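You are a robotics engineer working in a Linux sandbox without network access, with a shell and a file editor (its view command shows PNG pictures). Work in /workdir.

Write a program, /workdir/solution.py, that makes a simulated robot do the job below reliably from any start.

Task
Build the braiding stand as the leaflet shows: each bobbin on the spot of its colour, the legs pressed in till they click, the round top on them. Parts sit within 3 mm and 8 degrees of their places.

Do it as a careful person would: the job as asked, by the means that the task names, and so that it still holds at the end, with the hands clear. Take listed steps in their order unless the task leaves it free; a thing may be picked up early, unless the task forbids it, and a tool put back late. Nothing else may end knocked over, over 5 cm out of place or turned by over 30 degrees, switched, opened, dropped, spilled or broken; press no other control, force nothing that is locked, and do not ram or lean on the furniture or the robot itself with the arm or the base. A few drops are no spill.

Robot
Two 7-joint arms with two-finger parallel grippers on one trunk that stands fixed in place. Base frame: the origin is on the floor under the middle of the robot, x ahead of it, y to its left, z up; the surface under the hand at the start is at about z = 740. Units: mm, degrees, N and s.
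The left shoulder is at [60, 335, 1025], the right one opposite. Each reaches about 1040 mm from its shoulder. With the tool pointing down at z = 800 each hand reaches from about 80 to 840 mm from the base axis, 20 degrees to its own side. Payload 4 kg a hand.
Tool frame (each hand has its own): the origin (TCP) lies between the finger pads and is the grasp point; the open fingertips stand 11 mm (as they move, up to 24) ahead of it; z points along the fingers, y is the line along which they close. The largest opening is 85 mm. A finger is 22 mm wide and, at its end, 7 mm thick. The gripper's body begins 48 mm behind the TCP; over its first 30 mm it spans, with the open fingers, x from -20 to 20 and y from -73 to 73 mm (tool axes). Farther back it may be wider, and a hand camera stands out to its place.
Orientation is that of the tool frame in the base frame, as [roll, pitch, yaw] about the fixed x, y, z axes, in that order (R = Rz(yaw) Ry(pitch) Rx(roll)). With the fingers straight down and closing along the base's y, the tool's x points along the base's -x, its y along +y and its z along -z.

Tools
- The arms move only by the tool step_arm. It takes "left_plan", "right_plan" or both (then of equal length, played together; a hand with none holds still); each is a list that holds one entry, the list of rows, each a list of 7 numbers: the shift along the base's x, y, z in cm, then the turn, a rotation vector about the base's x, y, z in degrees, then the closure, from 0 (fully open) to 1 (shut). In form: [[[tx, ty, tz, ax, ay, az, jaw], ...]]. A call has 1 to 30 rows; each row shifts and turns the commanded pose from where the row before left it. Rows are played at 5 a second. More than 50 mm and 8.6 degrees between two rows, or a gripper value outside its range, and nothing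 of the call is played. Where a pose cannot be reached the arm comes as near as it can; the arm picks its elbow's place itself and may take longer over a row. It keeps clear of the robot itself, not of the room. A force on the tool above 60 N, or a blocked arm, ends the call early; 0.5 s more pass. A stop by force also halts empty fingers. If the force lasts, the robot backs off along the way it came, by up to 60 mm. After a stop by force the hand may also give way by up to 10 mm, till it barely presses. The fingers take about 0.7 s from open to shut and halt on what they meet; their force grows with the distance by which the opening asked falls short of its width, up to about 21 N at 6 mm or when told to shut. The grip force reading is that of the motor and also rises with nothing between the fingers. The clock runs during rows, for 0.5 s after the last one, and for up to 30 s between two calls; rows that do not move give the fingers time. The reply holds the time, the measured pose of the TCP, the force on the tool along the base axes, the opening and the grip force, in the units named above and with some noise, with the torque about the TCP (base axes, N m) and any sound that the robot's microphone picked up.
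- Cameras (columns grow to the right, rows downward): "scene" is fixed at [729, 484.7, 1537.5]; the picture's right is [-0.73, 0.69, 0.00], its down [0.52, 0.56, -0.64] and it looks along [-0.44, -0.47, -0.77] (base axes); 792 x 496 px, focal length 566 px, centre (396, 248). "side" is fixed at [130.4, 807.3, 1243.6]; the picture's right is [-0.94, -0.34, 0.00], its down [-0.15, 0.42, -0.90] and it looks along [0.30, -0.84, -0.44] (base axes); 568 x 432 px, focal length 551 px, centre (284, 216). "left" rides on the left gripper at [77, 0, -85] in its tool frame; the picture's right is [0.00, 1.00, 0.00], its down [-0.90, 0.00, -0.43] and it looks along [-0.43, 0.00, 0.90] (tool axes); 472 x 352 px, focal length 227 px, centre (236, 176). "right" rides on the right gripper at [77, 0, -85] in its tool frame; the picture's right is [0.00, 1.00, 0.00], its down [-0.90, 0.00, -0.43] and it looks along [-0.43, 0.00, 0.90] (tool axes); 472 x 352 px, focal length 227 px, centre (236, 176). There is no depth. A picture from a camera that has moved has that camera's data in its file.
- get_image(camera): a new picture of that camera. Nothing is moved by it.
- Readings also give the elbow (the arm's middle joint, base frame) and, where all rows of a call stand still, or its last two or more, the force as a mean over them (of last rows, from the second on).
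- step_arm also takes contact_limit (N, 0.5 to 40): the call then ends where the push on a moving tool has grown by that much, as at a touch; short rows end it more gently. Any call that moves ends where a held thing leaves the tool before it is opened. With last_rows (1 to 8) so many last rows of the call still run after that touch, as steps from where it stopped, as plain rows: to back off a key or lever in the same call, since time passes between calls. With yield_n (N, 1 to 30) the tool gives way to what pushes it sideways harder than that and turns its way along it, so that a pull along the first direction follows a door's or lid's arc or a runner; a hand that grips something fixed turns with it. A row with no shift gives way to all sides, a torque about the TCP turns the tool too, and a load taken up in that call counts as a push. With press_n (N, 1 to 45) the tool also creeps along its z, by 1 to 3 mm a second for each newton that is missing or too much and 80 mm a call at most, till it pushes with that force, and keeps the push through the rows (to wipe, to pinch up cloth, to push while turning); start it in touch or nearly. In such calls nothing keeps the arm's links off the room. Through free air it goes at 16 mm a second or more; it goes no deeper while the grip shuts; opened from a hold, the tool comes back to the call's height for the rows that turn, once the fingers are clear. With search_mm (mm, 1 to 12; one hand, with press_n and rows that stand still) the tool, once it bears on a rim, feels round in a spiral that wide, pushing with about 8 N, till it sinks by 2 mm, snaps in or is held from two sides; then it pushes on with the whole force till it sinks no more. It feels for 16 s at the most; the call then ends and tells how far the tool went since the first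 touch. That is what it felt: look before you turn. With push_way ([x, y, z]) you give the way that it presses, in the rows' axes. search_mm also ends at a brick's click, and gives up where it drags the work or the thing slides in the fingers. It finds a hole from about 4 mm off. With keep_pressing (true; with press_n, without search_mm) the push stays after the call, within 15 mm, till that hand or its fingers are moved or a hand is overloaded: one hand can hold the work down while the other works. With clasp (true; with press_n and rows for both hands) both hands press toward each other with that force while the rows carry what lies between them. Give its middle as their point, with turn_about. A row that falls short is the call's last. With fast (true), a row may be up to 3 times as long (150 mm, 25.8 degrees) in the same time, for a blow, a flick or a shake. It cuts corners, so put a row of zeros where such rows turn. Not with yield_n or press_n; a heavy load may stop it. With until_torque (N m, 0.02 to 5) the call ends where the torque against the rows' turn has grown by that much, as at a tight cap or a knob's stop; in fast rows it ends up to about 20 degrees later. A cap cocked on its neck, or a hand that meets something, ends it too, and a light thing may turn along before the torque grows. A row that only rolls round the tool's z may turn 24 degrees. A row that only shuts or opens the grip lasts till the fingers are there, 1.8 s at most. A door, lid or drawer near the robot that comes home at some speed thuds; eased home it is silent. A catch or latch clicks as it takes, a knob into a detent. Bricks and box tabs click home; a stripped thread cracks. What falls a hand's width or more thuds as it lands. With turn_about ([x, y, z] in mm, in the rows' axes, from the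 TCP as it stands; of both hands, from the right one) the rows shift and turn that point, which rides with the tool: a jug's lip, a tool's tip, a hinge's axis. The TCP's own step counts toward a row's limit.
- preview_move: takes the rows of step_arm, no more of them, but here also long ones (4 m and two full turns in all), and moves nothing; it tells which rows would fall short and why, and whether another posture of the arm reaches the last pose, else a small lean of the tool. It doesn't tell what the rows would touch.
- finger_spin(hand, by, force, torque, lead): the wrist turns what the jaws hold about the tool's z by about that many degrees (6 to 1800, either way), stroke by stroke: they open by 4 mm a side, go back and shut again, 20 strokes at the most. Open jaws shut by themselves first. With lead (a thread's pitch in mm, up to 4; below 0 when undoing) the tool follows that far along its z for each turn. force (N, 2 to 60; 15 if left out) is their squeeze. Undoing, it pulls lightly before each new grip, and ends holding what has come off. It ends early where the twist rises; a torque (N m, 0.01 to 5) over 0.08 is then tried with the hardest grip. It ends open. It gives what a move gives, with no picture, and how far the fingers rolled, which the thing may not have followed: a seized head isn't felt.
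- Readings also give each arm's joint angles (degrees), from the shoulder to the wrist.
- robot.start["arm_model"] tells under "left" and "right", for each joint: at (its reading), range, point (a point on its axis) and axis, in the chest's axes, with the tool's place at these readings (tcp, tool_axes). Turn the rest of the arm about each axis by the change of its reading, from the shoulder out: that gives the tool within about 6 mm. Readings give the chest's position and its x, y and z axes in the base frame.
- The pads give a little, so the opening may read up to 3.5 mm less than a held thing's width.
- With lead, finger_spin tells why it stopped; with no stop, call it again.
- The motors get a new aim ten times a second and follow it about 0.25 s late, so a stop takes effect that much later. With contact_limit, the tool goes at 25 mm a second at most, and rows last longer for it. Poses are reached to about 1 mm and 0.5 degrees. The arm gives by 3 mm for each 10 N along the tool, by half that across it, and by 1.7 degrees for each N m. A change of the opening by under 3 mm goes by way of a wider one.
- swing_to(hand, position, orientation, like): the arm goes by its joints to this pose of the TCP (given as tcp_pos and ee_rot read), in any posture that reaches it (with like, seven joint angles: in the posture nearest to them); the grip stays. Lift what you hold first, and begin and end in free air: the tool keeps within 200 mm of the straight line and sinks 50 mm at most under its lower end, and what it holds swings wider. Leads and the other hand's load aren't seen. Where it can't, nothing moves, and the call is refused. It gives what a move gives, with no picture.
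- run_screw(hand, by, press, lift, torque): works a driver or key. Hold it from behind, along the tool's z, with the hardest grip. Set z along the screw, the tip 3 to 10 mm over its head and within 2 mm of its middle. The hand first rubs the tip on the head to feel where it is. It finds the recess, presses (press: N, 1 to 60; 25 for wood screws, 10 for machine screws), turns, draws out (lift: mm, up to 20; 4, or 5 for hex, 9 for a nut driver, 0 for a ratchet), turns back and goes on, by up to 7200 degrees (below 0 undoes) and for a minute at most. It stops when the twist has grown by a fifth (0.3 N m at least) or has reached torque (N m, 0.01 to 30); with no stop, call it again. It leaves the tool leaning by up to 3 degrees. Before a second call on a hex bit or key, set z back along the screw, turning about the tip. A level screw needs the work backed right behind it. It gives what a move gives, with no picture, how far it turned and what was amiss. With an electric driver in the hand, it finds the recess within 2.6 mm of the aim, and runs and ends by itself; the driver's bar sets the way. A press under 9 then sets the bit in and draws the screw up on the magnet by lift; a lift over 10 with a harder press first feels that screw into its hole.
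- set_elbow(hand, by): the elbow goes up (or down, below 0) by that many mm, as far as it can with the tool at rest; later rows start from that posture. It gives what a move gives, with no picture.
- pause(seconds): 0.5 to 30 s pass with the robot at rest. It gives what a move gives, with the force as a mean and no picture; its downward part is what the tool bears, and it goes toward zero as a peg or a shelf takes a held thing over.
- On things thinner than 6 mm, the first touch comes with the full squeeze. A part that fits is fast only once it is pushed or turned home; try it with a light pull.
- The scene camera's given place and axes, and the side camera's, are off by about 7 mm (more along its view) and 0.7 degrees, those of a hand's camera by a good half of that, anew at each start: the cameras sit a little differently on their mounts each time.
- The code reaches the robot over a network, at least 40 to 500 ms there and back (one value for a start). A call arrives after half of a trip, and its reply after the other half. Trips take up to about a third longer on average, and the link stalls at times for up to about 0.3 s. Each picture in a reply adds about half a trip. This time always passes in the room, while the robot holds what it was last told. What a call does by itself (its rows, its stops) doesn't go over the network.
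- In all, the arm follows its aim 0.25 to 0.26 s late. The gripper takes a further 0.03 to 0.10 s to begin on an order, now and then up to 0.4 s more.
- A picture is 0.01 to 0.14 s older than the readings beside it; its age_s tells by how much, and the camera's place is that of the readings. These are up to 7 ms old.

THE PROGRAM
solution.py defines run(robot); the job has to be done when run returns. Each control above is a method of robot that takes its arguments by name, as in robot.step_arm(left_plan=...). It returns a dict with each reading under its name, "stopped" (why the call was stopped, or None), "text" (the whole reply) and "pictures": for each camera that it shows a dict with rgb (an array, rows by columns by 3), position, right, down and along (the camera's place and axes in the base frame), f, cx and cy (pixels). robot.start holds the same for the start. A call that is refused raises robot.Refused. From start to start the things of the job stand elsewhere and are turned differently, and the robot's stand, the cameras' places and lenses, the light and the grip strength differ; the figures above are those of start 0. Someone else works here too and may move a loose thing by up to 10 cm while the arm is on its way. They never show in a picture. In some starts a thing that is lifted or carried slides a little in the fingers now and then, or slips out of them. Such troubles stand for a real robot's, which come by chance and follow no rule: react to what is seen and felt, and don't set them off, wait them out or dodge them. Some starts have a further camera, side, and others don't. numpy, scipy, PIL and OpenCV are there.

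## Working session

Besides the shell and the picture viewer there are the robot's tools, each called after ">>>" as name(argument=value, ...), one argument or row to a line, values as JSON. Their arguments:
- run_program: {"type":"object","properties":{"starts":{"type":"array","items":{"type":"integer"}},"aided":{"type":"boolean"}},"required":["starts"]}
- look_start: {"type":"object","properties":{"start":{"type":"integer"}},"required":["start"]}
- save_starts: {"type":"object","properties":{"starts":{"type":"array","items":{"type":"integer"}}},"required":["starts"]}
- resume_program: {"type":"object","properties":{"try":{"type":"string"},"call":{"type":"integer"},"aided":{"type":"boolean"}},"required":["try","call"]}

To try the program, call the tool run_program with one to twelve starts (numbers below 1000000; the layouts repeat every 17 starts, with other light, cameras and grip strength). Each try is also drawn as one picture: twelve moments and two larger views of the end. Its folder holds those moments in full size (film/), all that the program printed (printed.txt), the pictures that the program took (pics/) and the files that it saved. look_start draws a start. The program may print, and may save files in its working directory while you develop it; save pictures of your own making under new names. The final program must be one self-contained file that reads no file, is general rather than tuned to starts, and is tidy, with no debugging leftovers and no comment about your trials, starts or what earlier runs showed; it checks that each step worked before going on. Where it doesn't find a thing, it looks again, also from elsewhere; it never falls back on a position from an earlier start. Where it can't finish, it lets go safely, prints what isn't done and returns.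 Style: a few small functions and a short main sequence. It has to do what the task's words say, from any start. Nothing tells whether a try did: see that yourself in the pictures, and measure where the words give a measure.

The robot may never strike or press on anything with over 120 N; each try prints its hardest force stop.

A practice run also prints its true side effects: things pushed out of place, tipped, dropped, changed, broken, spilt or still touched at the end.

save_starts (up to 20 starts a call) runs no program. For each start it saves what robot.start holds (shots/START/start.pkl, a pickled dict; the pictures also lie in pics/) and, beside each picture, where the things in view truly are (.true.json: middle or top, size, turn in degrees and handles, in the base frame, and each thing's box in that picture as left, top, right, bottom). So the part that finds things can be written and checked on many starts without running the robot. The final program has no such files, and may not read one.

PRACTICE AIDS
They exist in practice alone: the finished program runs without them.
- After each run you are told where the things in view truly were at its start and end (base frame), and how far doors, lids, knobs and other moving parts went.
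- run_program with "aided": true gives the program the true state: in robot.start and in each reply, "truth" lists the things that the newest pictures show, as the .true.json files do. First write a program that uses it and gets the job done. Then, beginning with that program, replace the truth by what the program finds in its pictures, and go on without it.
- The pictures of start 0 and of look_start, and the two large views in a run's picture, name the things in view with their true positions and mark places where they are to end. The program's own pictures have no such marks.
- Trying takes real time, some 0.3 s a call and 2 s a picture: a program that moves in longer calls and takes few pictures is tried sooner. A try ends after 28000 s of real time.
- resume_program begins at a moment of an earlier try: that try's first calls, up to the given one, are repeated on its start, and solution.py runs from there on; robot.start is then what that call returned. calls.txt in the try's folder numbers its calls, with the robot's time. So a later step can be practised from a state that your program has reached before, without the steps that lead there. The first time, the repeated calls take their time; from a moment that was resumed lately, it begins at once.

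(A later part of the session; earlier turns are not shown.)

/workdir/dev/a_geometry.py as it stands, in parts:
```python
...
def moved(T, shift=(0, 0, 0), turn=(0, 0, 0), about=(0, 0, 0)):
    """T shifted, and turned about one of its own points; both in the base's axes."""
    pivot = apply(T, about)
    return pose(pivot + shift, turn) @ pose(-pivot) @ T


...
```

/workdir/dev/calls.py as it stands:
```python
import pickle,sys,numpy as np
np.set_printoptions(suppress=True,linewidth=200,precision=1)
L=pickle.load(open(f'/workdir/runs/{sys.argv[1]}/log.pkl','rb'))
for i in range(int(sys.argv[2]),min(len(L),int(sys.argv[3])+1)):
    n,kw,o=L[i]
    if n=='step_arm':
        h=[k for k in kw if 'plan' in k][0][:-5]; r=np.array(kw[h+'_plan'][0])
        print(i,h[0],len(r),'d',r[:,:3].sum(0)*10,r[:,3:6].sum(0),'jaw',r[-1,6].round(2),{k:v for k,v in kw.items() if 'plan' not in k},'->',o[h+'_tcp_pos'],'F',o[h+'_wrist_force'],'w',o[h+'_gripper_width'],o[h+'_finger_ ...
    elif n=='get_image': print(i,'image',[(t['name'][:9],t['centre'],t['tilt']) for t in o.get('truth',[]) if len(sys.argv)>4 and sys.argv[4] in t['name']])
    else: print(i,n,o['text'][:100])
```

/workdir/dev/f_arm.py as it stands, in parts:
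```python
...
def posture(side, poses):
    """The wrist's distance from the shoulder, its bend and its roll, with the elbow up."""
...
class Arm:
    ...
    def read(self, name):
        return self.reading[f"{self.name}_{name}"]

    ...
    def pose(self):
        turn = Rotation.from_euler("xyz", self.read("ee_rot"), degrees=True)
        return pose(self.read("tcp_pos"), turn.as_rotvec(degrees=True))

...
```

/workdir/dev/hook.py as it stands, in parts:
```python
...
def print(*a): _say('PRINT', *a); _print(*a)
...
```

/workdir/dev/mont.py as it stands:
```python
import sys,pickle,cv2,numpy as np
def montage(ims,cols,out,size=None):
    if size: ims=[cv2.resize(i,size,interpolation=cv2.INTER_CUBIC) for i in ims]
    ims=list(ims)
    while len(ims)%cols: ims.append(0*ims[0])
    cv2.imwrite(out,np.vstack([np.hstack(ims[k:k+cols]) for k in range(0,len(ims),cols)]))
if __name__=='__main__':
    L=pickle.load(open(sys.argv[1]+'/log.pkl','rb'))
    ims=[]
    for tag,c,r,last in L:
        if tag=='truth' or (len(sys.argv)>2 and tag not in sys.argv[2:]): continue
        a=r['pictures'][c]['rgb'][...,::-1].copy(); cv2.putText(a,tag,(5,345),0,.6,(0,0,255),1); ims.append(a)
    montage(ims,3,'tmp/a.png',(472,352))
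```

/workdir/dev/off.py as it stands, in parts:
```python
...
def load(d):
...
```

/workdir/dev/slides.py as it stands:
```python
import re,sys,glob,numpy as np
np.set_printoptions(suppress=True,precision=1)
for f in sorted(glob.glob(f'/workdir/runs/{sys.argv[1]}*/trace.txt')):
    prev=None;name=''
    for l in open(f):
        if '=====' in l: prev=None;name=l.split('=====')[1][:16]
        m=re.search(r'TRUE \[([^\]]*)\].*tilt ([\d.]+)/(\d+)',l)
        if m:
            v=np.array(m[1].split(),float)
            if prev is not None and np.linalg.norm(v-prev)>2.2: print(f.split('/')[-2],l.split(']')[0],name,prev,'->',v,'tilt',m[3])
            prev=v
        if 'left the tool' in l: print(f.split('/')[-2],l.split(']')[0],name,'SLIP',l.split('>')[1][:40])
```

View /workdir/tmp/a.png

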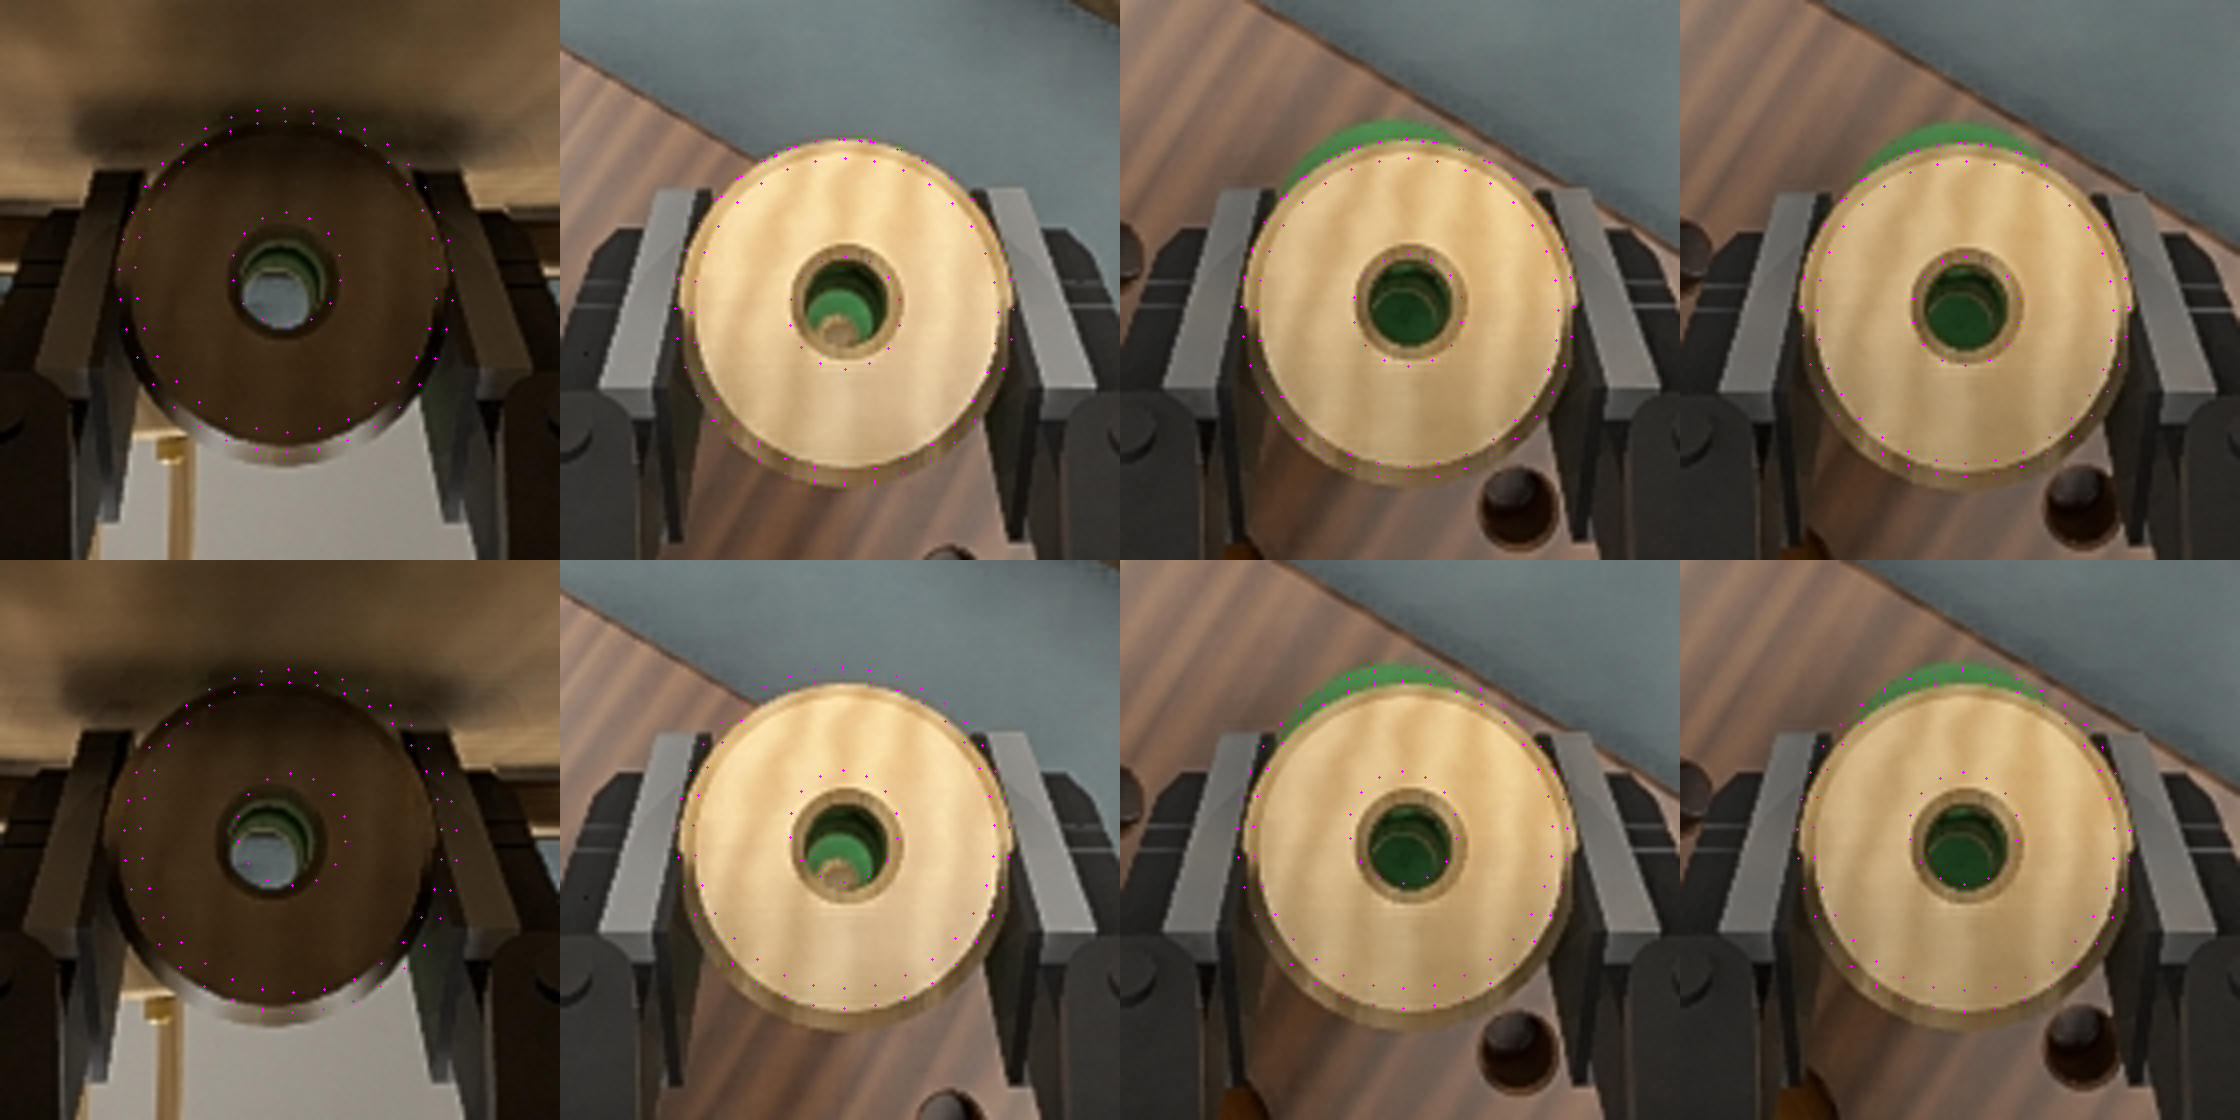

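```bash
cd /workdir && grep -l "left the tool" runs/*/trace.txt; grep -h -B3 "left the tool" runs/01[2-5]*/trace.txt | cut -c1-150; python dev/slides.py 015; grep -n -A22 "===== round top" runs/015_start33/trace.txt | cut -c1-230
```

```text
runs/012_start4/trace.txt
runs/013_start5/trace.txt
runs/015_start24/trace.txt
[337 438s p99] confirm base False 0.14 at [411.8 -96.4 771.4] tilt 0.1/18 err [-47.2 -21.4 -42.6] 
[349 456s p103] find base False 0.08 at [411.8 -96.4 771.4] tilt 0.1/24 err [ 49.8  47.6 -66.6] 
[359 472s p107] find base False 0.06 at [411.8 -96.4 771.4] tilt 0.1/21 err [ 118.8 -185.4  -96.6] 
[360 478s p107]    > heard: thud, thud | stopped in row 12 (left hand): the held thing left the tool {} [[-0.1, 0.8, 0.3]]
--
[500 873s p160] choose_grasp ===== leg 4 NONE 
[503 877s p160] choose_grasp ===== leg 4 right [326.9 265.4 784.7] z [  0.  -0. -10.] posture [660.8  65.7 -27.9] 
[509 888s p162] confirm leg 4 True 0.77 (0.77/0.78) at [332.6 199.6 762. ] tilt 89.8/90 err [-0.4  0.6  1. ] 
[512 893s p162]    > stopped in row 1 (right hand): the held thing left the tool {} [[-0.6, 0.5, 0.6]]
[512 893s p162] PRINT Trying again: stopped in row 1 (right hand): the held thing left the tool; the commanded pose is now the measured one.
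--
[62 157s p24] choose_grasp ===== counterweight left [ 268.1 -141.9  786.7] z [  0.   0. -10.] posture [525.2  44.6 113.6] 
[68 168s p26] confirm counterweight True 0.77 (0.77/0.76) at [ 267.6 -141.4  775.5] tilt 0.4/0 err [-0.4 -0.4 -0.5] 
[72 174s p27] check_grip 0.76/0.75 w 27.9 grip [-0.4 -0.5  9.5] TRUE [-1.1 -0.1 10.2] axis [-0.1  0.1] at [ 267.3 -141.4  776.7] tilt 0.1/0 err [-0.7 
[76 180s p27]    > stopped in row 6 (left hand): the held thing left the tool {} [[0.0, -0.5, 0.5]]
015_start23 [162 266s p51  yellow bobbin l [1.5 0.  7.3] -> [ 1.9 -0.  11.1] tilt 0
015_start24 [76 180s p27  counterweight l SLIP  stopped in row 6 (left hand): the held 
015_start25 [132 222s p43  green bobbin ri [-2.   0.   6.7] -> [-1.2  0.4 24.3] tilt 3
015_start26 [234 352s p64  blue bobbin rig [-2.6 -0.1  8.8] -> [ 2.1 -0.  25.6] tilt 1
015_start33 [348 510s p88  round top right [  1.  -46.7  13.5] -> [  0.2 -46.9  16.4] tilt 4
127:[334 491s p84] choose_grasp ===== round top right [ 503.1 -278.6  786.7] z [  0.  -0. -10.] posture [452.4  35.5 -97.7] 
128-[339 498s p86] confirm round top True 0.75 (0.59/0.60) at [ 456.5 -291.1  771. ] tilt 0.1/0 err [ 1.5 -1.1 -2. ] 
129-[343 504s p87] check_grip 0.65/0.68 w 55.8 grip [ -0.3 -46.7  15.4] TRUE [  1.  -46.7  13.5] axis [0.6 0.2] at [ 456.4 -291.2  771.1] tilt 0.5/0 err [ 0.4 -1.2 -1.9] off [  45.2 -247.1 -189.4] 
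130-[348 510s p88] check_grip 0.52/0.62 w 55.8 grip [ -0.4 -46.3  18. ] TRUE [  0.2 -46.9  16.4] axis [0.6 0.3] at [ 203.7  -90.4 1003.4] tilt 0.2/4 err [ 0.7 -0.4 -1.6] off [-205.   -43.6   43.4] 
131-[348 510s p88] confirm base True 0.57 (0.57/0.58) at [411.  -46.1 772.6] tilt 0.2/0 err [ 2.  -1.1 -0.4] 
132-[353 516s p89] check_grip 0.55/0.65 w 55.8 grip [ -0.4 -46.   18.7] TRUE [  0.6 -47.3  17. ] axis [0.5 0.4] at [410.5 -43.7 977.3] tilt 0.3/3 err [ 1.5 -0.7 -1.7] off [-0.   2.5 16.6] 
133-[355 518s p90] check_grip 0.56/0.62 w 55.8 grip [ -0.4 -45.9  18.2] TRUE [  0.9 -47.2  16.6] axis [0.5 0.5] at [410.5 -46.  977.4] tilt 0.0/4 err [ 1.5 -1.  -1.6] off [ 0.   0.1 16.8] 
134-[356 520s p90]    > stopped in row 1 (right hand): touch {'contact_limit': 9} [[-0.1, -0.1, -0.1]]
135-[357 529s p90]    > stopped in row 6 (right hand): it sank and bears again, or is held from two sides {'press_n': 8, 'push_way': [0, 0, -1], 'search_mm': 4} [[0.5, 0.1, 0.7]]
136-[357 529s p90] insert True short -2.4 
137-[362 533s p92] confirm round top True 0.78 (0.56/0.62) at [408.  -52.3 958.9] tilt 0.1/0 err [ 1.  -1.3 -2.1] 
138-[362 533s p92] PRINT Trying again: the round top isn't seen in its place.
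139-[374 552s p96] find base 0.66 at [408.9 -53.  773.1] tilt 0.0/0 err [ 1.9 -2.   0.1] 
140-[386 574s p100] find round top 0.71 at [408.3 -52.1 959.3] tilt 0.4/0 err [ 1.3 -1.1 -1.7] 
141-[398 598s p104] confirm base True 0.81 (0.81/0.81) at [408.6 -52.8 773.1] tilt 0.0/0 err [ 1.6 -1.8  0.1] 
142-[398 598s p104] confirm counterweight True 0.63 (0.63/0.64) at [408.6 -52.8 788.1] tilt 0.0/0 err [ 1.6 -1.8  0.1] 
143-[398 598s p104] confirm red bobbin True 0.64 (0.53/0.64!) at [338.7 -48.8 791.1] tilt 0.0/0 err [ 0.7 -0.8  0.1] 
144-[398 598s p104] confirm green bobbin True 0.70 (0.70/0.69) at [412.5  17.1 791.1] tilt 0.0/0 err [ 1.5 -1.9  0.1] 
145-[398 598s p104] confirm yellow bobbin True 0.54 (0.54/0.56) at [478.5 -56.7 791.2] tilt 0.0/0 err [ 1.5 -1.7  0.2] 
146-[398 598s p104] confirm blue bobbin True 0.56 (0.56/0.63) at [ 404.7 -122.6  791.1] tilt 0.0/0 err [ 0.7 -1.6  0.1] 
147-[398 598s p104] confirm round top True 0.71 (0.56/0.63) at [408.6 -52.8 961.1] tilt 0.0/0 err [ 1.6 -1.8  0.1] 
148-[400 610s p104] SWING right [[-64.6, 29.7, -61.7, 69.9, 26.0, 94.3, 82.3], [-32.0, 19.3, -2.7, 71.0, 1.2, 89.7, 103.4]] time_s: 609.6 left_tcp_pos: [450.5, 559.2, 1107.1] left_ee_r
149-[400 610s p104] PRINT The braiding stand is built.
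```

```bash
cd /workdir && grep -E "=====|PRINT|short|find|insert" runs/015_start25/trace.txt | sed -n 13,70p | cut -c1-250; echo; grep -E "=====|PRINT|fall short" runs/015_start26/trace.txt | cut -c1-250 | head -30
```

```text
[58 131s p24] choose_grasp ===== counterweight right [362.4 155.6 786. ] z [  0.  -0. -10.] posture [ 580.7   52.2 -106.7] 
[81 158s p30] insert True short -0.9 
[89 167s p32] choose_grasp ===== red bobbin left [ 291.4 -107.8  778. ] z [  0.   0. -10.] posture [503.6  40.8 102.6] 
[108 192s p37] insert True short 0.2 
[117 203s p39] choose_grasp ===== green bobbin right [292.6  56.5 778. ] z [  0.  -0. -10.] posture [459.8  35.2 -60.7] 
[140 232s p45] insert True short 0.2 
[149 238s p47] choose_grasp ===== yellow bobbin right [297.6 123.8 778. ] z [  0.  -0. -10.] posture [520.5  43.  -42.4] 
[172 266s p53] insert True short 0.7 
[177 270s p55] choose_grasp ===== blue bobbin NONE 
[180 276s p55] choose_grasp ===== blue bobbin left [640.3 281.3 766.5] z [-2.6  0.1 -9.7] posture [664.1  78.8  -3.3] 
[191 290s p58] PRINT Trying again: there is no room for the hand that sets the blue bobbin down.
[203 311s p62] find blue bobbin 0.66 at [641.6 281.9 757.2] tilt 90.3/90 err [ 0.6 -0.1 -0.8] 
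[203 311s p62] choose_grasp ===== blue bobbin NONE 
[205 311s p62] choose_grasp ===== blue bobbin left [641.2 281.9 766.5] z [-2.6  0.2 -9.7] posture [665.1  79.1  -1. ] 
[224 344s p65] PRINT Trying again: the blue bobbin had to be laid another way first.
[226 344s p65]    > left hand would fall short: row 23, 24, 25, 26, 27, 28, 29 (row 23: joint 5, 7 at its end (1 is at the shoulder); short by 20.0 mm and 13.0 degrees; another posture of th {} [None]
[227 344s p65]    > left hand would fall short: row 22, 23, 24, 25, 26, 27, 28, 29 (row 22: joint 5, 7 at its end (1 is at the shoulder); short by 16.0 mm and 11.0 degrees; another posture o {} [None]
[228 344s p65]    > left hand would fall short: row 17, 18, 19, 20, 21, 22, 23, 24, 25, 26, 27, 28, 29 (row 17: joint 7 at its end (1 is at the shoulder); short by 15.0 mm and 11.0 degrees;  {} [None]
[230 344s p65]    > left hand would fall short: row 23, 24, 25, 26, 27, 28, 29 (row 23: joint 5, 7 at its end (1 is at the shoulder); short by 20.0 mm and 13.0 degrees; another posture of th {} [None]
[231 344s p65]    > left hand would fall short: row 22, 23, 24, 25, 26, 27, 28, 29 (row 22: joint 5, 7 at its end (1 is at the shoulder); short by 16.0 mm and 11.0 degrees; another posture o {} [None]
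[232 344s p65]    > left hand would fall short: row 17, 18, 19, 20, 21, 22, 23, 24, 25, 26, 27, 28, 29 (row 17: joint 7 at its end (1 is at the shoulder); short by 14.0 mm and 10.0 degrees;  {} [None]
[234 344s p65]    > left hand would fall short: row 22, 23, 24, 25, 26, 27, 28, 29 (row 22: joint 5, 7 at its end (1 is at the shoulder); short by 20.0 mm and 14.0 degrees; another posture o {} [None]
[235 344s p65]    > left hand would fall short: row 16, 17, 18, 19, 20, 21, 22, 23, 24, 25, 26, 27, 28, 29 (row 16: joint 7 at its end (1 is at the shoulder); short by 7.0 mm and 5.0 degrees {} [None]
[236 344s p65]    > left hand would fall short: row 23, 24, 25, 26, 27, 28, 29 (row 23: joint 5, 7 at its end (1 is at the shoulder); short by 18.0 mm and 12.0 degrees; another posture of th {} [None]
[238 344s p65]    > left hand would fall short: row 23, 24, 25, 26, 27, 28, 29 (row 23: joint 5, 7 at its end (1 is at the shoulder); short by 20.0 mm and 13.0 degrees; another posture of th {} [None]
[239 344s p65]    > left hand would fall short: row 22, 23, 24, 25, 26, 27, 28, 29 (row 22: joint 5, 7 at its end (1 is at the shoulder); short by 15.0 mm and 11.0 degrees; another posture o {} [None]
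[240 344s p65]    > left hand would fall short: row 17, 18, 19, 20, 21, 22, 23, 24, 25, 26, 27, 28, 29 (row 17: joint 7 at its end (1 is at the shoulder); short by 14.0 mm and 10.0 degrees;  {} [None]
[242 344s p65]    > left hand would fall short: row 22, 23, 24, 25, 26, 27, 28, 29 (row 22: joint 5, 7 at its end (1 is at the shoulder); short by 20.0 mm and 14.0 degrees; another posture o {} [None]
[243 344s p65]    > left hand would fall short: row 16, 17, 18, 19, 20, 21, 22, 23, 24, 25, 26, 27, 28, 29 (row 16: joint 7 at its end (1 is at the shoulder); short by 3.0 mm and 3.0 degrees {} [None]
[244 344s p65]    > left hand would fall short: row 23, 24, 25, 26, 27, 28, 29 (row 23: joint 5, 7 at its end (1 is at the shoulder); short by 18.0 mm and 12.0 degrees; another posture of th {} [None]
[246 344s p65]    > left hand would fall short: row 22, 23, 24, 25, 26, 27, 28, 29 (row 22: joint 5, 7 at its end (1 is at the shoulder); short by 20.0 mm and 14.0 degrees; another posture o {} [None]
[247 344s p65]    > left hand would fall short: row 23, 24, 25, 26, 27, 28, 29 (row 23: joint 5, 7 at its end (1 is at the shoulder); short by 19.0 mm and 12.0 degrees; another posture of th {} [None]
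[248 344s p65]    > left hand would fall short: row 16, 17, 18, 19, 20, 21, 22, 23, 24, 25, 26, 27, 28, 29 (row 16: joint 7 at its end (1 is at the shoulder); short by 8.0 mm and 5.0 degrees {} [None]
[250 344s p65]    > left hand would fall short: row 23, 24, 25, 26, 27, 28, 29 (row 23: joint 5, 7 at its end (1 is at the shoulder); short by 21.0 mm and 13.0 degrees; another posture of th {} [None]
[251 344s p65]    > left hand would fall short: row 22, 23, 24, 25, 26, 27, 28, 29 (row 22: joint 5, 7 at its end (1 is at the shoulder); short by 16.0 mm and 11.0 degrees; another posture o {} [None]
[252 344s p65]    > left hand would fall short: row 25, 26, 27, 28, 29 (row 25: joint 5, 7 at its end (1 is at the shoulder); short by 26.0 mm and 15.0 degrees; another posture of the arm re {} [None]
[254 344s p65]    > left hand would fall short: row 23, 24, 25, 26, 27, 28, 29 (row 23: joint 5, 7 at its end (1 is at the shoulder); short by 21.0 mm and 14.0 degrees; another posture of th {} [None]
[255 344s p65]    > left hand would fall short: row 22, 23, 24, 25, 26, 27, 28, 29 (row 22: joint 5, 7 at its end (1 is at the shoulder); short by 16.0 mm and 11.0 degrees; another posture o {} [None]
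[256 344s p65]    > left hand would fall short: row 17, 18, 19, 20, 21, 22, 23, 24, 25, 26, 27, 28, 29 (row 17: joint 7 at its end (1 is at the shoulder); short by 14.0 mm and 10.0 degrees;  {} [None]
[256 344s p65] choose_grasp ===== blue bobbin NONE 
[258 344s p65] choose_grasp ===== blue bobbin left [330.7 283.5 779.2] z [ 0.1 -8.2 -5.7] posture [342.9  54.4   1. ] 
[276 371s p68] PRINT Trying again: the blue bobbin had to be laid another way first.
[278 371s p68] choose_grasp ===== blue bobbin left [329.9 285.5 779.2] z [ 0.  -8.2 -5.7] posture [344.3  54.5   0.8] 
[301 402s p74] insert True short -3.1 
[308 406s p76] choose_grasp ===== leg 2 left [459.9 156.1 939.8] z [  0.   0. -10.] posture [492.4  59.2  95.9] 
[333 435s p82] insert True short 0.9 
[337 438s p82] choose_grasp ===== leg 1 left [530.2 156.2 939.7] z [  0.   0. -10.] posture [551.   64.6  69.2] 
[365 469s p89] insert True short 0.4 
[369 471s p89] choose_grasp ===== leg 3 left [459.8 215.8 940.1] z [ -0.   0. -10.] posture [474.   57.7  28.4] 
[395 501s p95] insert True short 1.0 
[399 504s p95] choose_grasp ===== leg 4 left [530.  215.8 940. ] z [ -0.   0. -10.] posture [534.5  63.   30.8] 
[422 530s p100] insert True short 1.4 
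[427 537s p100] choose_grasp ===== round top right [ 546.  -312.6  786.9] z [ -0.  -0. -10.] posture [491.7  40.3 -57.4] 
[446 563s p105] insert True short -0.3 
[462 592s p111] PRINT The braiding stand is built.

[63 146s p24] choose_grasp ===== counterweight left [ 487.  -124.8  785. ] z [ -0.   0. -10.] posture [631.4  60.2  27.9] 
[95 183s p32] choose_grasp ===== red bobbin left [ 329.4 -195.5  777. ] z [ -0.   0. -10.] posture [598.2  53.9 -33.1] 
[122 212s p39] choose_grasp ===== green bobbin left [ 239.6 -198.9  777. ] z [ -0.   0. -10.] posture [566.7  49.2 -56.4] 
[153 247s p48]    > left hand would fall short: row 8, 9, 10, 11 (row 8: joint 4 at its end (1 is at the shoulder); short by 12.0 mm and 2.0 degrees; another posture of the arm reaches the l {} [None]
[154 247s p48]    > left hand would fall short: row 8, 9, 10, 11, 12 (row 8: joint 4 at its end (1 is at the shoulder); short by 8.0 mm and 1.0 degrees; another posture of the arm reaches th {} [None]
[155 247s p48]    > left hand would fall short: row 8, 9, 10, 11 (row 8: joint 4 at its end (1 is at the shoulder); short by 12.0 mm and 2.0 degrees; another posture of the arm reaches the l {} [None]
[156 247s p48]    > left hand would fall short: row 8, 9, 10, 11 (row 8: joint 4 at its end (1 is at the shoulder); short by 8.0 mm and 1.0 degrees; another posture of the arm reaches the la {} [None]
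[157 247s p48]    > left hand would fall short: row 9, 10, 11, 12 (row 9: joint 4 at its end (1 is at the shoulder); short by 36.0 mm and 4.0 degrees; another posture of the arm reaches the  {} [None]
[158 247s p48]    > left hand would fall short: row 8, 9, 10, 11, 12 (row 8: joint 4 at its end (1 is at the shoulder); short by 9.0 mm and 1.0 degrees; another posture of the arm reaches th {} [None]
[159 247s p48]    > left hand would fall short: row 9, 10, 11, 12 (row 9: joint 4 at its end (1 is at the shoulder); short by 31.0 mm and 4.0 degrees; another posture of the arm reaches the  {} [None]
[160 247s p48]    > left hand would fall short: row 9, 10, 11, 12 (row 9: joint 4 at its end (1 is at the shoulder); short by 36.0 mm and 4.0 degrees; another posture of the arm reaches the  {} [None]
[160 247s p48] choose_grasp ===== yellow bobbin NONE 
[161 247s p48]    > left hand would fall short: row 8, 9, 10, 11 (row 8: joint 4 at its end (1 is at the shoulder); short by 12.0 mm and 2.0 degrees; another posture of the arm reaches the l {} [None]
[162 247s p48]    > left hand would fall short: row 8, 9, 10, 11 (row 8: joint 4 at its end (1 is at the shoulder); short by 8.0 mm and 1.0 degrees; another posture of the arm reaches the la {} [None]
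[163 247s p48]    > left hand would fall short: row 8, 9, 10, 11, 12 (row 8: joint 4 at its end (1 is at the shoulder); short by 9.0 mm and 1.0 degrees; another posture of the arm reaches th {} [None]
[164 247s p48]    > left hand would fall short: row 9, 10, 11, 12 (row 9: joint 4 at its end (1 is at the shoulder); short by 36.0 mm and 4.0 degrees; another posture of the arm reaches the  {} [None]
[165 247s p48]    > left hand would fall short: row 9, 10, 11 (row 9: joint 4 at its end (1 is at the shoulder); short by 36.0 mm and 4.0 degrees; another posture of the arm reaches the last {} [None]
[166 247s p48]    > left hand would fall short: row 8, 9, 10, 11, 12 (row 8: joint 4 at its end (1 is at the shoulder); short by 9.0 mm and 1.0 degrees; another posture of the arm reaches th {} [None]
[167 247s p48]    > left hand would fall short: row 9, 10, 11, 12 (row 9: joint 4 at its end (1 is at the shoulder); short by 32.0 mm and 4.0 degrees; another posture of the arm reaches the  {} [None]
[168 247s p48]    > left hand would fall short: row 8, 9, 10, 11 (row 8: joint 4 at its end (1 is at the shoulder); short by 9.0 mm and 1.0 degrees; another posture of the arm reaches the la {} [None]
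[168 247s p48] choose_grasp ===== yellow bobbin NONE 
[168 247s p48] PRINT Trying again: no hand can bring the yellow bobbin to its place.
[178 267s p52]    > left hand would fall short: row 14, 15, 16, 17, 18, 19, 20, 21, 22, 23, 24, 25, 26, 27, 28, 29 (row 14: joint 4 at its end (1 is at the shoulder); short by 23.0 mm and 13 {} [None]
[179 267s p52] choose_grasp ===== yellow bobbin left [278.5 423.  763.8] z [-0.4 -7.1 -7.1] posture [385.7  54.   -7.3] 
[191 286s p55]    > left hand would fall short: row 8, 9, 10, 11, 12, 13 (row 8: joint 4 at its end (1 is at the shoulder); short by 17.0 mm and 4.0 degrees; another posture of the arm reach {} [None]
[192 286s p55]    > left hand would fall short: row 13, 14, 15, 16, 17, 18, 20, 21, 22 (row 13: joint 1, 7 at its end (1 is at the shoulder); short by 20.0 mm and 4.0 degrees; another postur {} [None]
[217 326s p60] choose_grasp ===== blue bobbin right [355.7 254.1 779.7] z [ 2.6  0.  -9.7] posture [ 629.6   54.4 -100.4] 
[248 370s p67] choose_grasp ===== leg 1 left [409.7 206.2 939.1] z [ -0.   0. -10.] posture [434.9  54.9  54.8] 
[278 403s p73] choose_grasp ===== leg 3 left [479.8 206.1 939.1] z [ -0.   0. -10.] posture [493.   59.1  42.9] 
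[306 435s p78] choose_grasp ===== leg 2 left [409.5 265.8 939.4] z [ -0.   0. -10.] posture [421.1  54.1  18.8] 
```

```bash
cd /workdir && grep -B7 -A3 "slipped" runs/015_start20/trace.txt | cut -c1-210; echo; grep -E "PRINT" runs/013_start5/trace.txt | cut -c1-150; python dev/slides.py 01 | cut -c1-120; grep -h "slipped" runs/0*/printed.txt | sort | uniq -c
```

```text
[115 226s p34]    > right hand would fall short: row 16, 17, 18, 19, 20, 21, 22, 23, 24, 25, 26, 27 (row 16: joint 4, 7 at its end (1 is at the shoulder); short by 9.0 mm and 7.0 degrees; an {} [None]
[116 226s p34]    > right hand would fall short: row 17, 18, 19, 20, 21, 22, 23, 24, 25, 26, 27 (row 17: joint 4, 7 at its end (1 is at the shoulder); short by 12.0 mm and 11.0 degrees; anot {} [None]
[117 226s p34] choose_grasp ===== red bobbin right [ 269.3 -428.5  778.6] z [-0.   8.2 -5.7] posture [411.8  64.6   6.2] 
[124 235s p36] confirm red bobbin True 0.90 (0.90/0.81) at [ 268.6 -420.   770.4] tilt 90.4/90 err [ 0.6 -1.   0.4] 
[128 241s p37] check_grip 0.42/0.53 w 35.1 grip [ 2.8  0.1 14. ] TRUE [ 1.6 -0.1 14.4] axis [33.2  0.4] at [ 267.7 -420.   769.3] tilt 90.0/90 err [-0.3 -1.  -0.7] off [ -72.3 -305.7   -3. ] 
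[130 242s p37]    > right hand would fall short: row 11, 12, 13, 14, 15, 16, 17, 18, 19, 20, 21, 22, 23, 24, 25, 26 (row 11: joint 4 at its end (1 is at the shoulder); short by 6.0 mm and 5. {} [None]
[131 242s p37]    > right hand would fall short: row 13, 14, 15, 16, 17, 18, 19, 20, 21, 22, 23, 24, 25, 26, 27 (row 13: joint 4, 7 at its end (1 is at the shoulder); short by 8.0 mm and 7.0 {} [None]
[133 244s p37] PRINT Trying again: the red bobbin slipped out of the fingers.
[143 260s p41] find red bobbin 0.64 at [ 264.  -530.1  758.8] tilt 7.2/180 err [ 3.  -2.1 -0.2] 
[145 260s p41] choose_grasp ===== red bobbin right [ 266.1 -532.1  767. ] z [-1.8  1.8 -9.7] posture [367.8  35.7   0.6] 
[151 271s p43] confirm red bobbin True 0.86 (0.75/0.86!) at [ 262.3 -529.2  760.1] tilt 0.3/180 err [ 1.3 -1.2  1.1] 

[158 238s p48] PRINT Trying again: the blue bobbin needs another grasp.
[166 245s p50] PRINT Trying again: the blue bobbin needs another grasp.
[285 369s p77] PRINT Trying again: the base isn't where it was.
[347 503s p101] PRINT Trying again: the base is nowhere to be seen.
[401 639s p125] PRINT Trying again: the base is nowhere to be seen.
[469 803s p153] PRINT Trying again: no hand can bring the leg 4 to its place.
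[512 893s p162] PRINT Trying again: stopped in row 1 (right hand): the held thing left the tool; the commanded pose is now the measured one.
[553 961s p171] PRINT Trying again: the hand doesn't get to the leg 4.
[574 1007s p177] PRINT Trying again: the hand doesn't get to the leg 4.
[595 1052s p183] PRINT Trying again: the hand doesn't get to the leg 4.
[607 1075s p187] PRINT Trying again: no hand can bring the leg 4 to its place.
[619 1099s p191] PRINT Trying again: no hand can bring the leg 4 to its place.
[632 1122s p195] PRINT Trying again: no hand can bring the leg 4 to its place.
[632 1122s p195] PRINT Giving up: the leg 4 can't be put in its place.
[633 1132s p195] PRINT Not in place: leg 4, round top.
012_start2 [165 245s p52  blue bobbin lef [0.1 0.4 5.5] -> [-0.3  0.2  9.9] tilt 1
012_start4 [337 438s p99  leg 3 left [458 [16.4  0.  80.4] -> [33.7 -1.  73.5] tilt 18
012_start4 [360 478s p107  leg 3 left [458 SLIP  heard: thud, thud | stopped in row 12 (
012_start4 [389 519s p115  leg 3 left [387 [-2.3  1.2 82. ] -> [-4.2  2.2 81.2] tilt 2
012_start6 [145 239s p48  green bobbin ri [-2.2  0.5 17.5] -> [-2.6 -0.4 21.5] tilt 1
013_start12 [240 407s p69  leg 1 left [609 [-1.1  0.5 79.9] -> [-2.2  0.6 77.9] tilt 1
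013_start4 [213 300s p61  leg 1 left [409 [ 1.3  0.3 81.8] -> [ 1.   0.3 79.1] tilt 3
013_start5 [285 369s p77  leg 3 left [460 [ 3.1  0.2 80.6] -> [-0.9 -0.1 81.3] tilt 10
013_start5 [512 893s p162  leg 4 right [32 SLIP  stopped in row 1 (right hand): the held
      1 Trying again: the counterweight slipped out of the fingers.
      1 Trying again: the red bobbin slipped out of the fingers.
      1 the leg 3 slipped out of the fingers
      1 the part slipped out of the fingersTraceback (most recent call last):
  File "/workdir/dev/slides.py", line 12, in <module>
    if 'left the tool' in l: print(f.split('/')[-2],l.split(']')[0],name,'SLIP',l.split('>')[1][:40])
                                                                                ~~~~~~~~~~~~^^^
IndexError: list index out of range
```

```bash
cd /workdir && python dev/calls.py 015_start20 126 136 red | cut -c1-260; python dev/calls.py 015_start25 126 133 green | cut -c1-260;  python dev/calls.py 015_start26 227 235 blue | cut -c1-260
```

```text
126 r 3 d [ -0.1  -0.1 -40. ] [-0.1  0.3 -0.3] jaw 0.41 {'contact_limit': 4} -> [267.6, -429.7, 779.6] F [-0.3, -0.4, -0.4] w 49.4 0.0 t 238.9  []
127 r 4 d [0. 0. 0.] [0. 0. 0.] jaw 1.0 {} -> [267.8, -429.8, 779.7] F [0.2, 0.8, -0.2] w 35.1 43.1 t 240.7  []
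128 image [('red silk ', [268.0, -419.0, 770.0], 90)]
129 r 3 d [ 0.  0. 45.] [0. 0. 0.] jaw 1.0 {} -> [267.4, -430.1, 825.5] F [0.2, 0.5, -0.3] w 35.1 43.9 t 242.2  []
130 preview_move right hand would fall short: row 11, 12, 13, 14, 15, 16, 17, 18, 19, 20, 21, 22, 23, 24, 25, 26 (row
131 preview_move right hand would fall short: row 13, 14, 15, 16, 17, 18, 19, 20, 21, 22, 23, 24, 25, 26, 27 (row 13:
132 preview_move every row is in reach
133 r 2 d [ 0.   0.  34.5] [ 0. -0.  0.] jaw 1.0 {} -> [267.3, -431.2, 860.0] F [-0.3, 0.0, -0.1] w 7.1 1.8 t 243.6  []
134 r 4 d [0. 0. 0.] [0. 0. 0.] jaw 0.75 {} -> [267.4, -430.8, 859.8] F [-0.9, -0.5, 0.1] w 20.7 0.0 t 245.2  []
135 r 3 d [ 0.  0. 65.] [0. 0. 0.] jaw 0.75 {} -> [267.9, -431.2, 925.4] F [0.0, 0.2, 0.3] w 20.7 0.0 t 246.4  []
136 r 17 d [-17.4 -97.9  60.6] [-24.9  63.9 -85.2] jaw 0.75 {} -> [251.5, -528.3, 986.8] F [-0.6, -0.6, 0.3] w 20.7 0.1 t 250.4  []
126 image [('green sil', [293.0, 56.0, 771.0], 0)]
127 r 3 d [ 0.  0. 45.] [-0.  0. -0.] jaw 1.0 {} -> [292.5, 57.4, 822.9] F [0.3, -0.1, 0.1] w 35.2 33.9 t 218.6  []
128 preview_move every row is in reach
129 r 2 d [ 0.   0.  37.1] [-0.  0. -0.] jaw 1.0 {} -> [292.4, 57.6, 859.6] F [-0.2, -0.2, -0.2] w 35.2 33.4 t 219.7  []
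130 r 6 d [168.  -31.    0.4] [ -0.    0.  -29.9] jaw 1.0 {} -> [458.5, 26.1, 859.6] F [0.1, -0.4, 0.1] w 35.2 33.9 t 221.5  []
131 r 2 d [1.9 0.5 0.3] [-0.1  0.6  0.1] jaw 1.0 {} -> [460.8, 27.2, 859.3] F [0.0, -0.2, 0.4] w 35.2 33.9 t 222.5  []
132 image [('green sil', [461.0, 26.0, 835.0], 3)]
133 r 3 d [ 0.   0.  50.7] [0. 0. 0.] jaw 1.0 {} -> [460.6, 25.6, 911.0] F [-1.0, -0.7, -1.0] w 35.2 33.6 t 224.2  []
227 r 4 d [0. 0. 0.] [0. 0. 0.] jaw 1.0 {} -> [355.2, 252.1, 778.8] F [1.0, 0.0, 0.9] w 35.6 26.5 t 344.6  []
228 image [('blue silk', [360.0, 252.0, 771.0], 0)]
229 r 3 d [ 0.  0. 45.] [ 0.  0. -0.] jaw 1.0 {} -> [355.9, 252.3, 823.4] F [-0.7, -0.4, -0.7] w 35.5 26.7 t 346.2  []
230 preview_move every row is in reach
231 r 4 d [ 0.   0.  86.6] [0. 0. 0.] jaw 1.0 {} -> [355.9, 252.8, 910.9] F [0.6, 0.3, -1.0] w 35.5 26.6 t 347.9  []
232 r 12 d [  53.9 -313.2   -0.9] [ -2.4   1.1 -75.2] jaw 1.0 {} -> [410.1, -60.5, 909.3] F [-0.1, 0.2, -0.6] w 35.5 26.7 t 350.9  []
233 r 3 d [ -0.3   0.1 -47.7] [-0.   0.2  0. ] jaw 1.0 {} -> [409.9, -59.3, 861.2] F [0.6, -0.1, -0.6] w 35.5 26.8 t 352.1  []
234 image [('blue silk', [411.0, -64.0, 836.0], 1)]
235 r 2 d [ 0.   0.  18.8] [0. 0. 0.] jaw 1.0 {} -> [410.3, -59.8, 880.1] F [-0.1, -0.9, 0.4] w 35.5 26.8 t 353.6  []
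```

```bash
cd /workdir && cat > tmp/p1.py <<'E'
exec(open('/workdir/dev/off.py').read())
import re
def show(run,ns):
    L=pickle.load(open(f'/workdir/runs/{run}/log.pkl','rb'))
    for n in ns:
        nm,kw,o=L[n]; h=[k for k in kw if 'plan' in k][0][:-5]
        last=[x[2] for x in L[:n] if h+'_tcp_pos' in x[2]][-1]
        T=pose(last[h+'_tcp_pos'],Rotation.from_euler('xyz',last[h+'_ee_rot'],degrees=True).as_rotvec(degrees=True))
        P=[]
        for r in kw[h+'_plan'][0]:
            T=moved(T,np.array(r[:3])*10,r[3:6]); P.append(T)
        P=np.array(P); print(run,n,last[h+'_joint angles'],o['text'][:260])
        for a in posture(1 if h=='left' else -1,P): print('  ',a.round().astype(int))
if __name__=='__main__':
    L=pickle.load(open(f'/workdir/runs/015_start26/log.pkl','rb'))
    m=L[0][2]['arm_model']['left']; print([j['range'] for j in (m['joints'] if 'joints' in m else m) ] if not isinstance(m,dict) or 'joints' in m else m)
    show('015_start26',[153,178,191,192]); show('015_start25',[226,228]); show('015_start20',[130]); show('015_start31',[130])
E
python tmp/p1.py
```

```text
{'at': [36.74, 31.0, 67.75, 87.0, -28.85, 81.29, -147.49], 'range': [[-175.0, 175.0], [-126.0, 126.0], [-175.0, 175.0], [2.0, 145.0], [-175.0, 175.0], [-117.0, 117.0], [-175.0, 175.0]], 'point': [[60.0, 330.0, -128.4], [63.2, 334.3, 0.0], [153.9, 274.6, 180.3], [243.3, 204.8, 357.6], [419.8, 310.5, 323.3], [508.2, 366.6, 307.4], [508.6, 366.5, 140.0]], 'axis': [[0.0, 0.0, -1.0], [0.5982, 0.8014, 0.0], [0.4128, -0.3081, 0.8572], [-0.4093, 0.778, 0.4767], [0.8342, 0.5307, -0.1499], [-0.5369, 0.8437, -0.0003], [0.0015, 0.0005, -1.0]], 'slides': [False, False, False, False, False, False, False], 'tcp': [508.8, 366.6, -2.1], 'tool_axes': [[-1.0, 0.0007, -0.0015], [0.0007, 1.0, 0.0005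], [0.0015, 0.0005, -1.0]]}
015_start26 153 [28.4, 38.2, -14.4, 90.1, 11.1, 53.5, -91.9] left hand would fall short: row 8, 9, 10, 11 (row 8: joint 4 at its end (1 is at the shoulder); short by 12.0 mm and 2.0 degrees; another posture of the arm reaches the last pose)
   [526 526 469 412 358 308 263 226 203 199 218 255 304 360 380 380 379 381]
   [53 53 45 37 30 25 22 24 28 32 37 43 50 59 62 62 57 53]
   [-83 -83 -84 -82 -76 -64 -46 -24  -8   1   2  -2  -6 -11 -12 -12 -10  -7]
015_start26 178 [2.8, -30.7, -0.1, 137.1, 10.4, 60.6, -125.3] left hand would fall short: row 14, 15, 16, 17, 18, 19, 20, 21, 22, 23, 24, 25, 26, 27, 28, 29 (row 14: joint 4 at its end (1 is at the shoulder); short by 23.0 mm and 13.0 degrees; another posture of the arm reaches the last pose)
   [287 275 296 337 384 384 386 385 372 338 305 275 247 223 197 190 191 200 216 238 276 305 335 367 399 432 483 500 496]
   [61 53 52 56 63 58 54 63 66 60 54 49 43 38 28 21 12  5  7 13 22 27 33 38 43 48 56 59 55]
   [-130  -75  -35  -20  -13  -10   -7  -13  -22  -35  -48  -60  -73  -86 -108 -122 -131 -111  -48  -41  -52  -63  -74  -85  -96 -108 -125 -131 -140]
015_start26 191 [87.3, -61.0, 124.6, 119.8, 18.7, 55.7, -62.3] left hand would fall short: row 8, 9, 10, 11, 12, 13 (row 8: joint 4 at its end (1 is at the shoulder); short by 17.0 mm and 4.0 degrees; another posture of the arm reaches the last pose)
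   [385 388 393 393 348 305 266 234 212 203 209 227 256 290 329 371 414 459 505 505 501 498 497]
   [63 67 72 72 64 57 50 42 33 21  8  6 16 25 32 39 47 54 61 61 59 57 55]
   [ -13  -15  -17  -17  -12   -6   -1    1    1   -4  -22 -150 -163 -161 -156 -150 -143 -136 -128 -128 -132 -135 -139]
015_start26 192 [87.3, -61.0, 124.6, 119.8, 18.7, 55.7, -62.3] left hand would fall short: row 13, 14, 15, 16, 17, 18, 20, 21, 22 (row 13: joint 1, 7 at its end (1 is at the shoulder); short by 20.0 mm and 4.0 degrees; another posture of the arm reaches the last pose)
   [385 388 393 393 347 307 279 267 273 296 333 378 428 481 535 590 645 663 663 660 658 658]
   [63 67 72 72 63 54 46 38 32 32 36 44 53 62 73 83 95 99 99 97 94 92]
   [ -13  -15  -17  -17  -19  -23  -32  -49  -74 -103 -124 -136 -142 -144 -144 -142 -138 -136 -136 -137 -139 -140]
015_start25 226 [37.0, 24.8, 54.7, 137.0, -51.7, 45.4, -32.0] left hand would fall short: row 23, 24, 25, 26, 27, 28, 29 (row 23: joint 5, 7 at its end (1 is at the shoulder); short by 20.0 mm and 13.0 degrees; another posture of the arm reaches the last pose)
   [298 300 316 336 338 343 336 337 316 297 281 267 258 253 254 259 270 286 305 329 355 383 413 445 478 512 547 553 545]
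   [32 41 52 61 57 54 60 64 59 55 50 46 41 36 31 24 18 11  5  6 12 19 26 32 39 46 53 54 49]
   [ -62  -33  -17   -9   -4    1   -8  -12  -25  -38  -51  -65  -78  -93 -107 -121 -133 -141 -124  -48  -40  -48  -59  -71  -83  -95 -107 -109 -117]
015_start25 228 [37.0, 24.8, 54.7, 137.0, -51.7, 45.4, -32.0] left hand would fall short: row 17, 18, 19, 20, 21, 22, 23, 24, 25, 26, 27, 28, 29 (row 17: joint 7 at its end (1 is at the shoulder); short by 15.0 mm and 11.0 degrees; another posture of the arm reaches the last pose)
   [298 300 327 336 343 339 336 327 301 288 277 271 268 271 284 298 316 337 361 387 430 461 492 524 557 590 641 646 641]
   [32 41 58 61 54 57 62 60 54 49 45 40 34 29 19 13  8  9 15 21 31 38 45 52 59 67 79 80 75]
   [ -62  -33  -12   -9    1   -3  -10  -17  -38  -53  -68  -84 -101 -120 -152  179  130   66   26    1  -27  -43  -59  -73  -87 -100 -119 -121 -124]
015_start20 130 [-50.2, 48.8, 13.8, 114.7, -32.4, 74.8, -0.8] right hand would fall short: row 11, 12, 13, 14, 15, 16, 17, 18, 19, 20, 21, 22, 23, 24, 25, 26 (row 11: joint 4 at its end (1 is at the shoulder); short by 6.0 mm and 5.0 degrees; another posture of the arm reaches the last pose)
   [405 405 380 356 331 319 296 274 254 245 228 216 211 205 205 210 215 228 245 255 277 301 327 340 368 397 416 416 405]
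   [75 75 70 65 60 58 53 49 44 42 36 31 27 20 13  6  6 11 18 22 28 34 40 43 48 54 58 58 50]
   [  12   12   26   40   53   60   74   88  103  110  126  144  154  176 -155  -97  -47   12   39   49   67   83   98  105  119  133  142  142  151]
015_start31 130 [-5.7, 53.9, 40.9, 107.2, -60.0, 85.5, -5.4] right hand would fall short: row 14, 15, 16, 17, 18, 19, 20, 21, 22, 23, 24, 25, 26, 27, 28, 29 (row 14: joint 7 at its end (1 is at the shoulder); short by 9.0 mm and 5.0 degrees; another posture of the arm reaches the last pose)
   [451 456 443 419 408 386 367 352 345 335 330 329 331 339 344 358 377 387 411 437 451 481 512 545 562 596 613 609 607]
   [68 71 68 62 59 53 47 40 37 30 23 20 13 10 10 14 20 23 30 37 40 47 54 61 64 71 75 72 68]
   [  30   32   39   54   61   76   92  108  117  135  156  168 -160 -110  -79  -32   -3    9   28   45   52   67   81   95  101  114  120  122  127]
```

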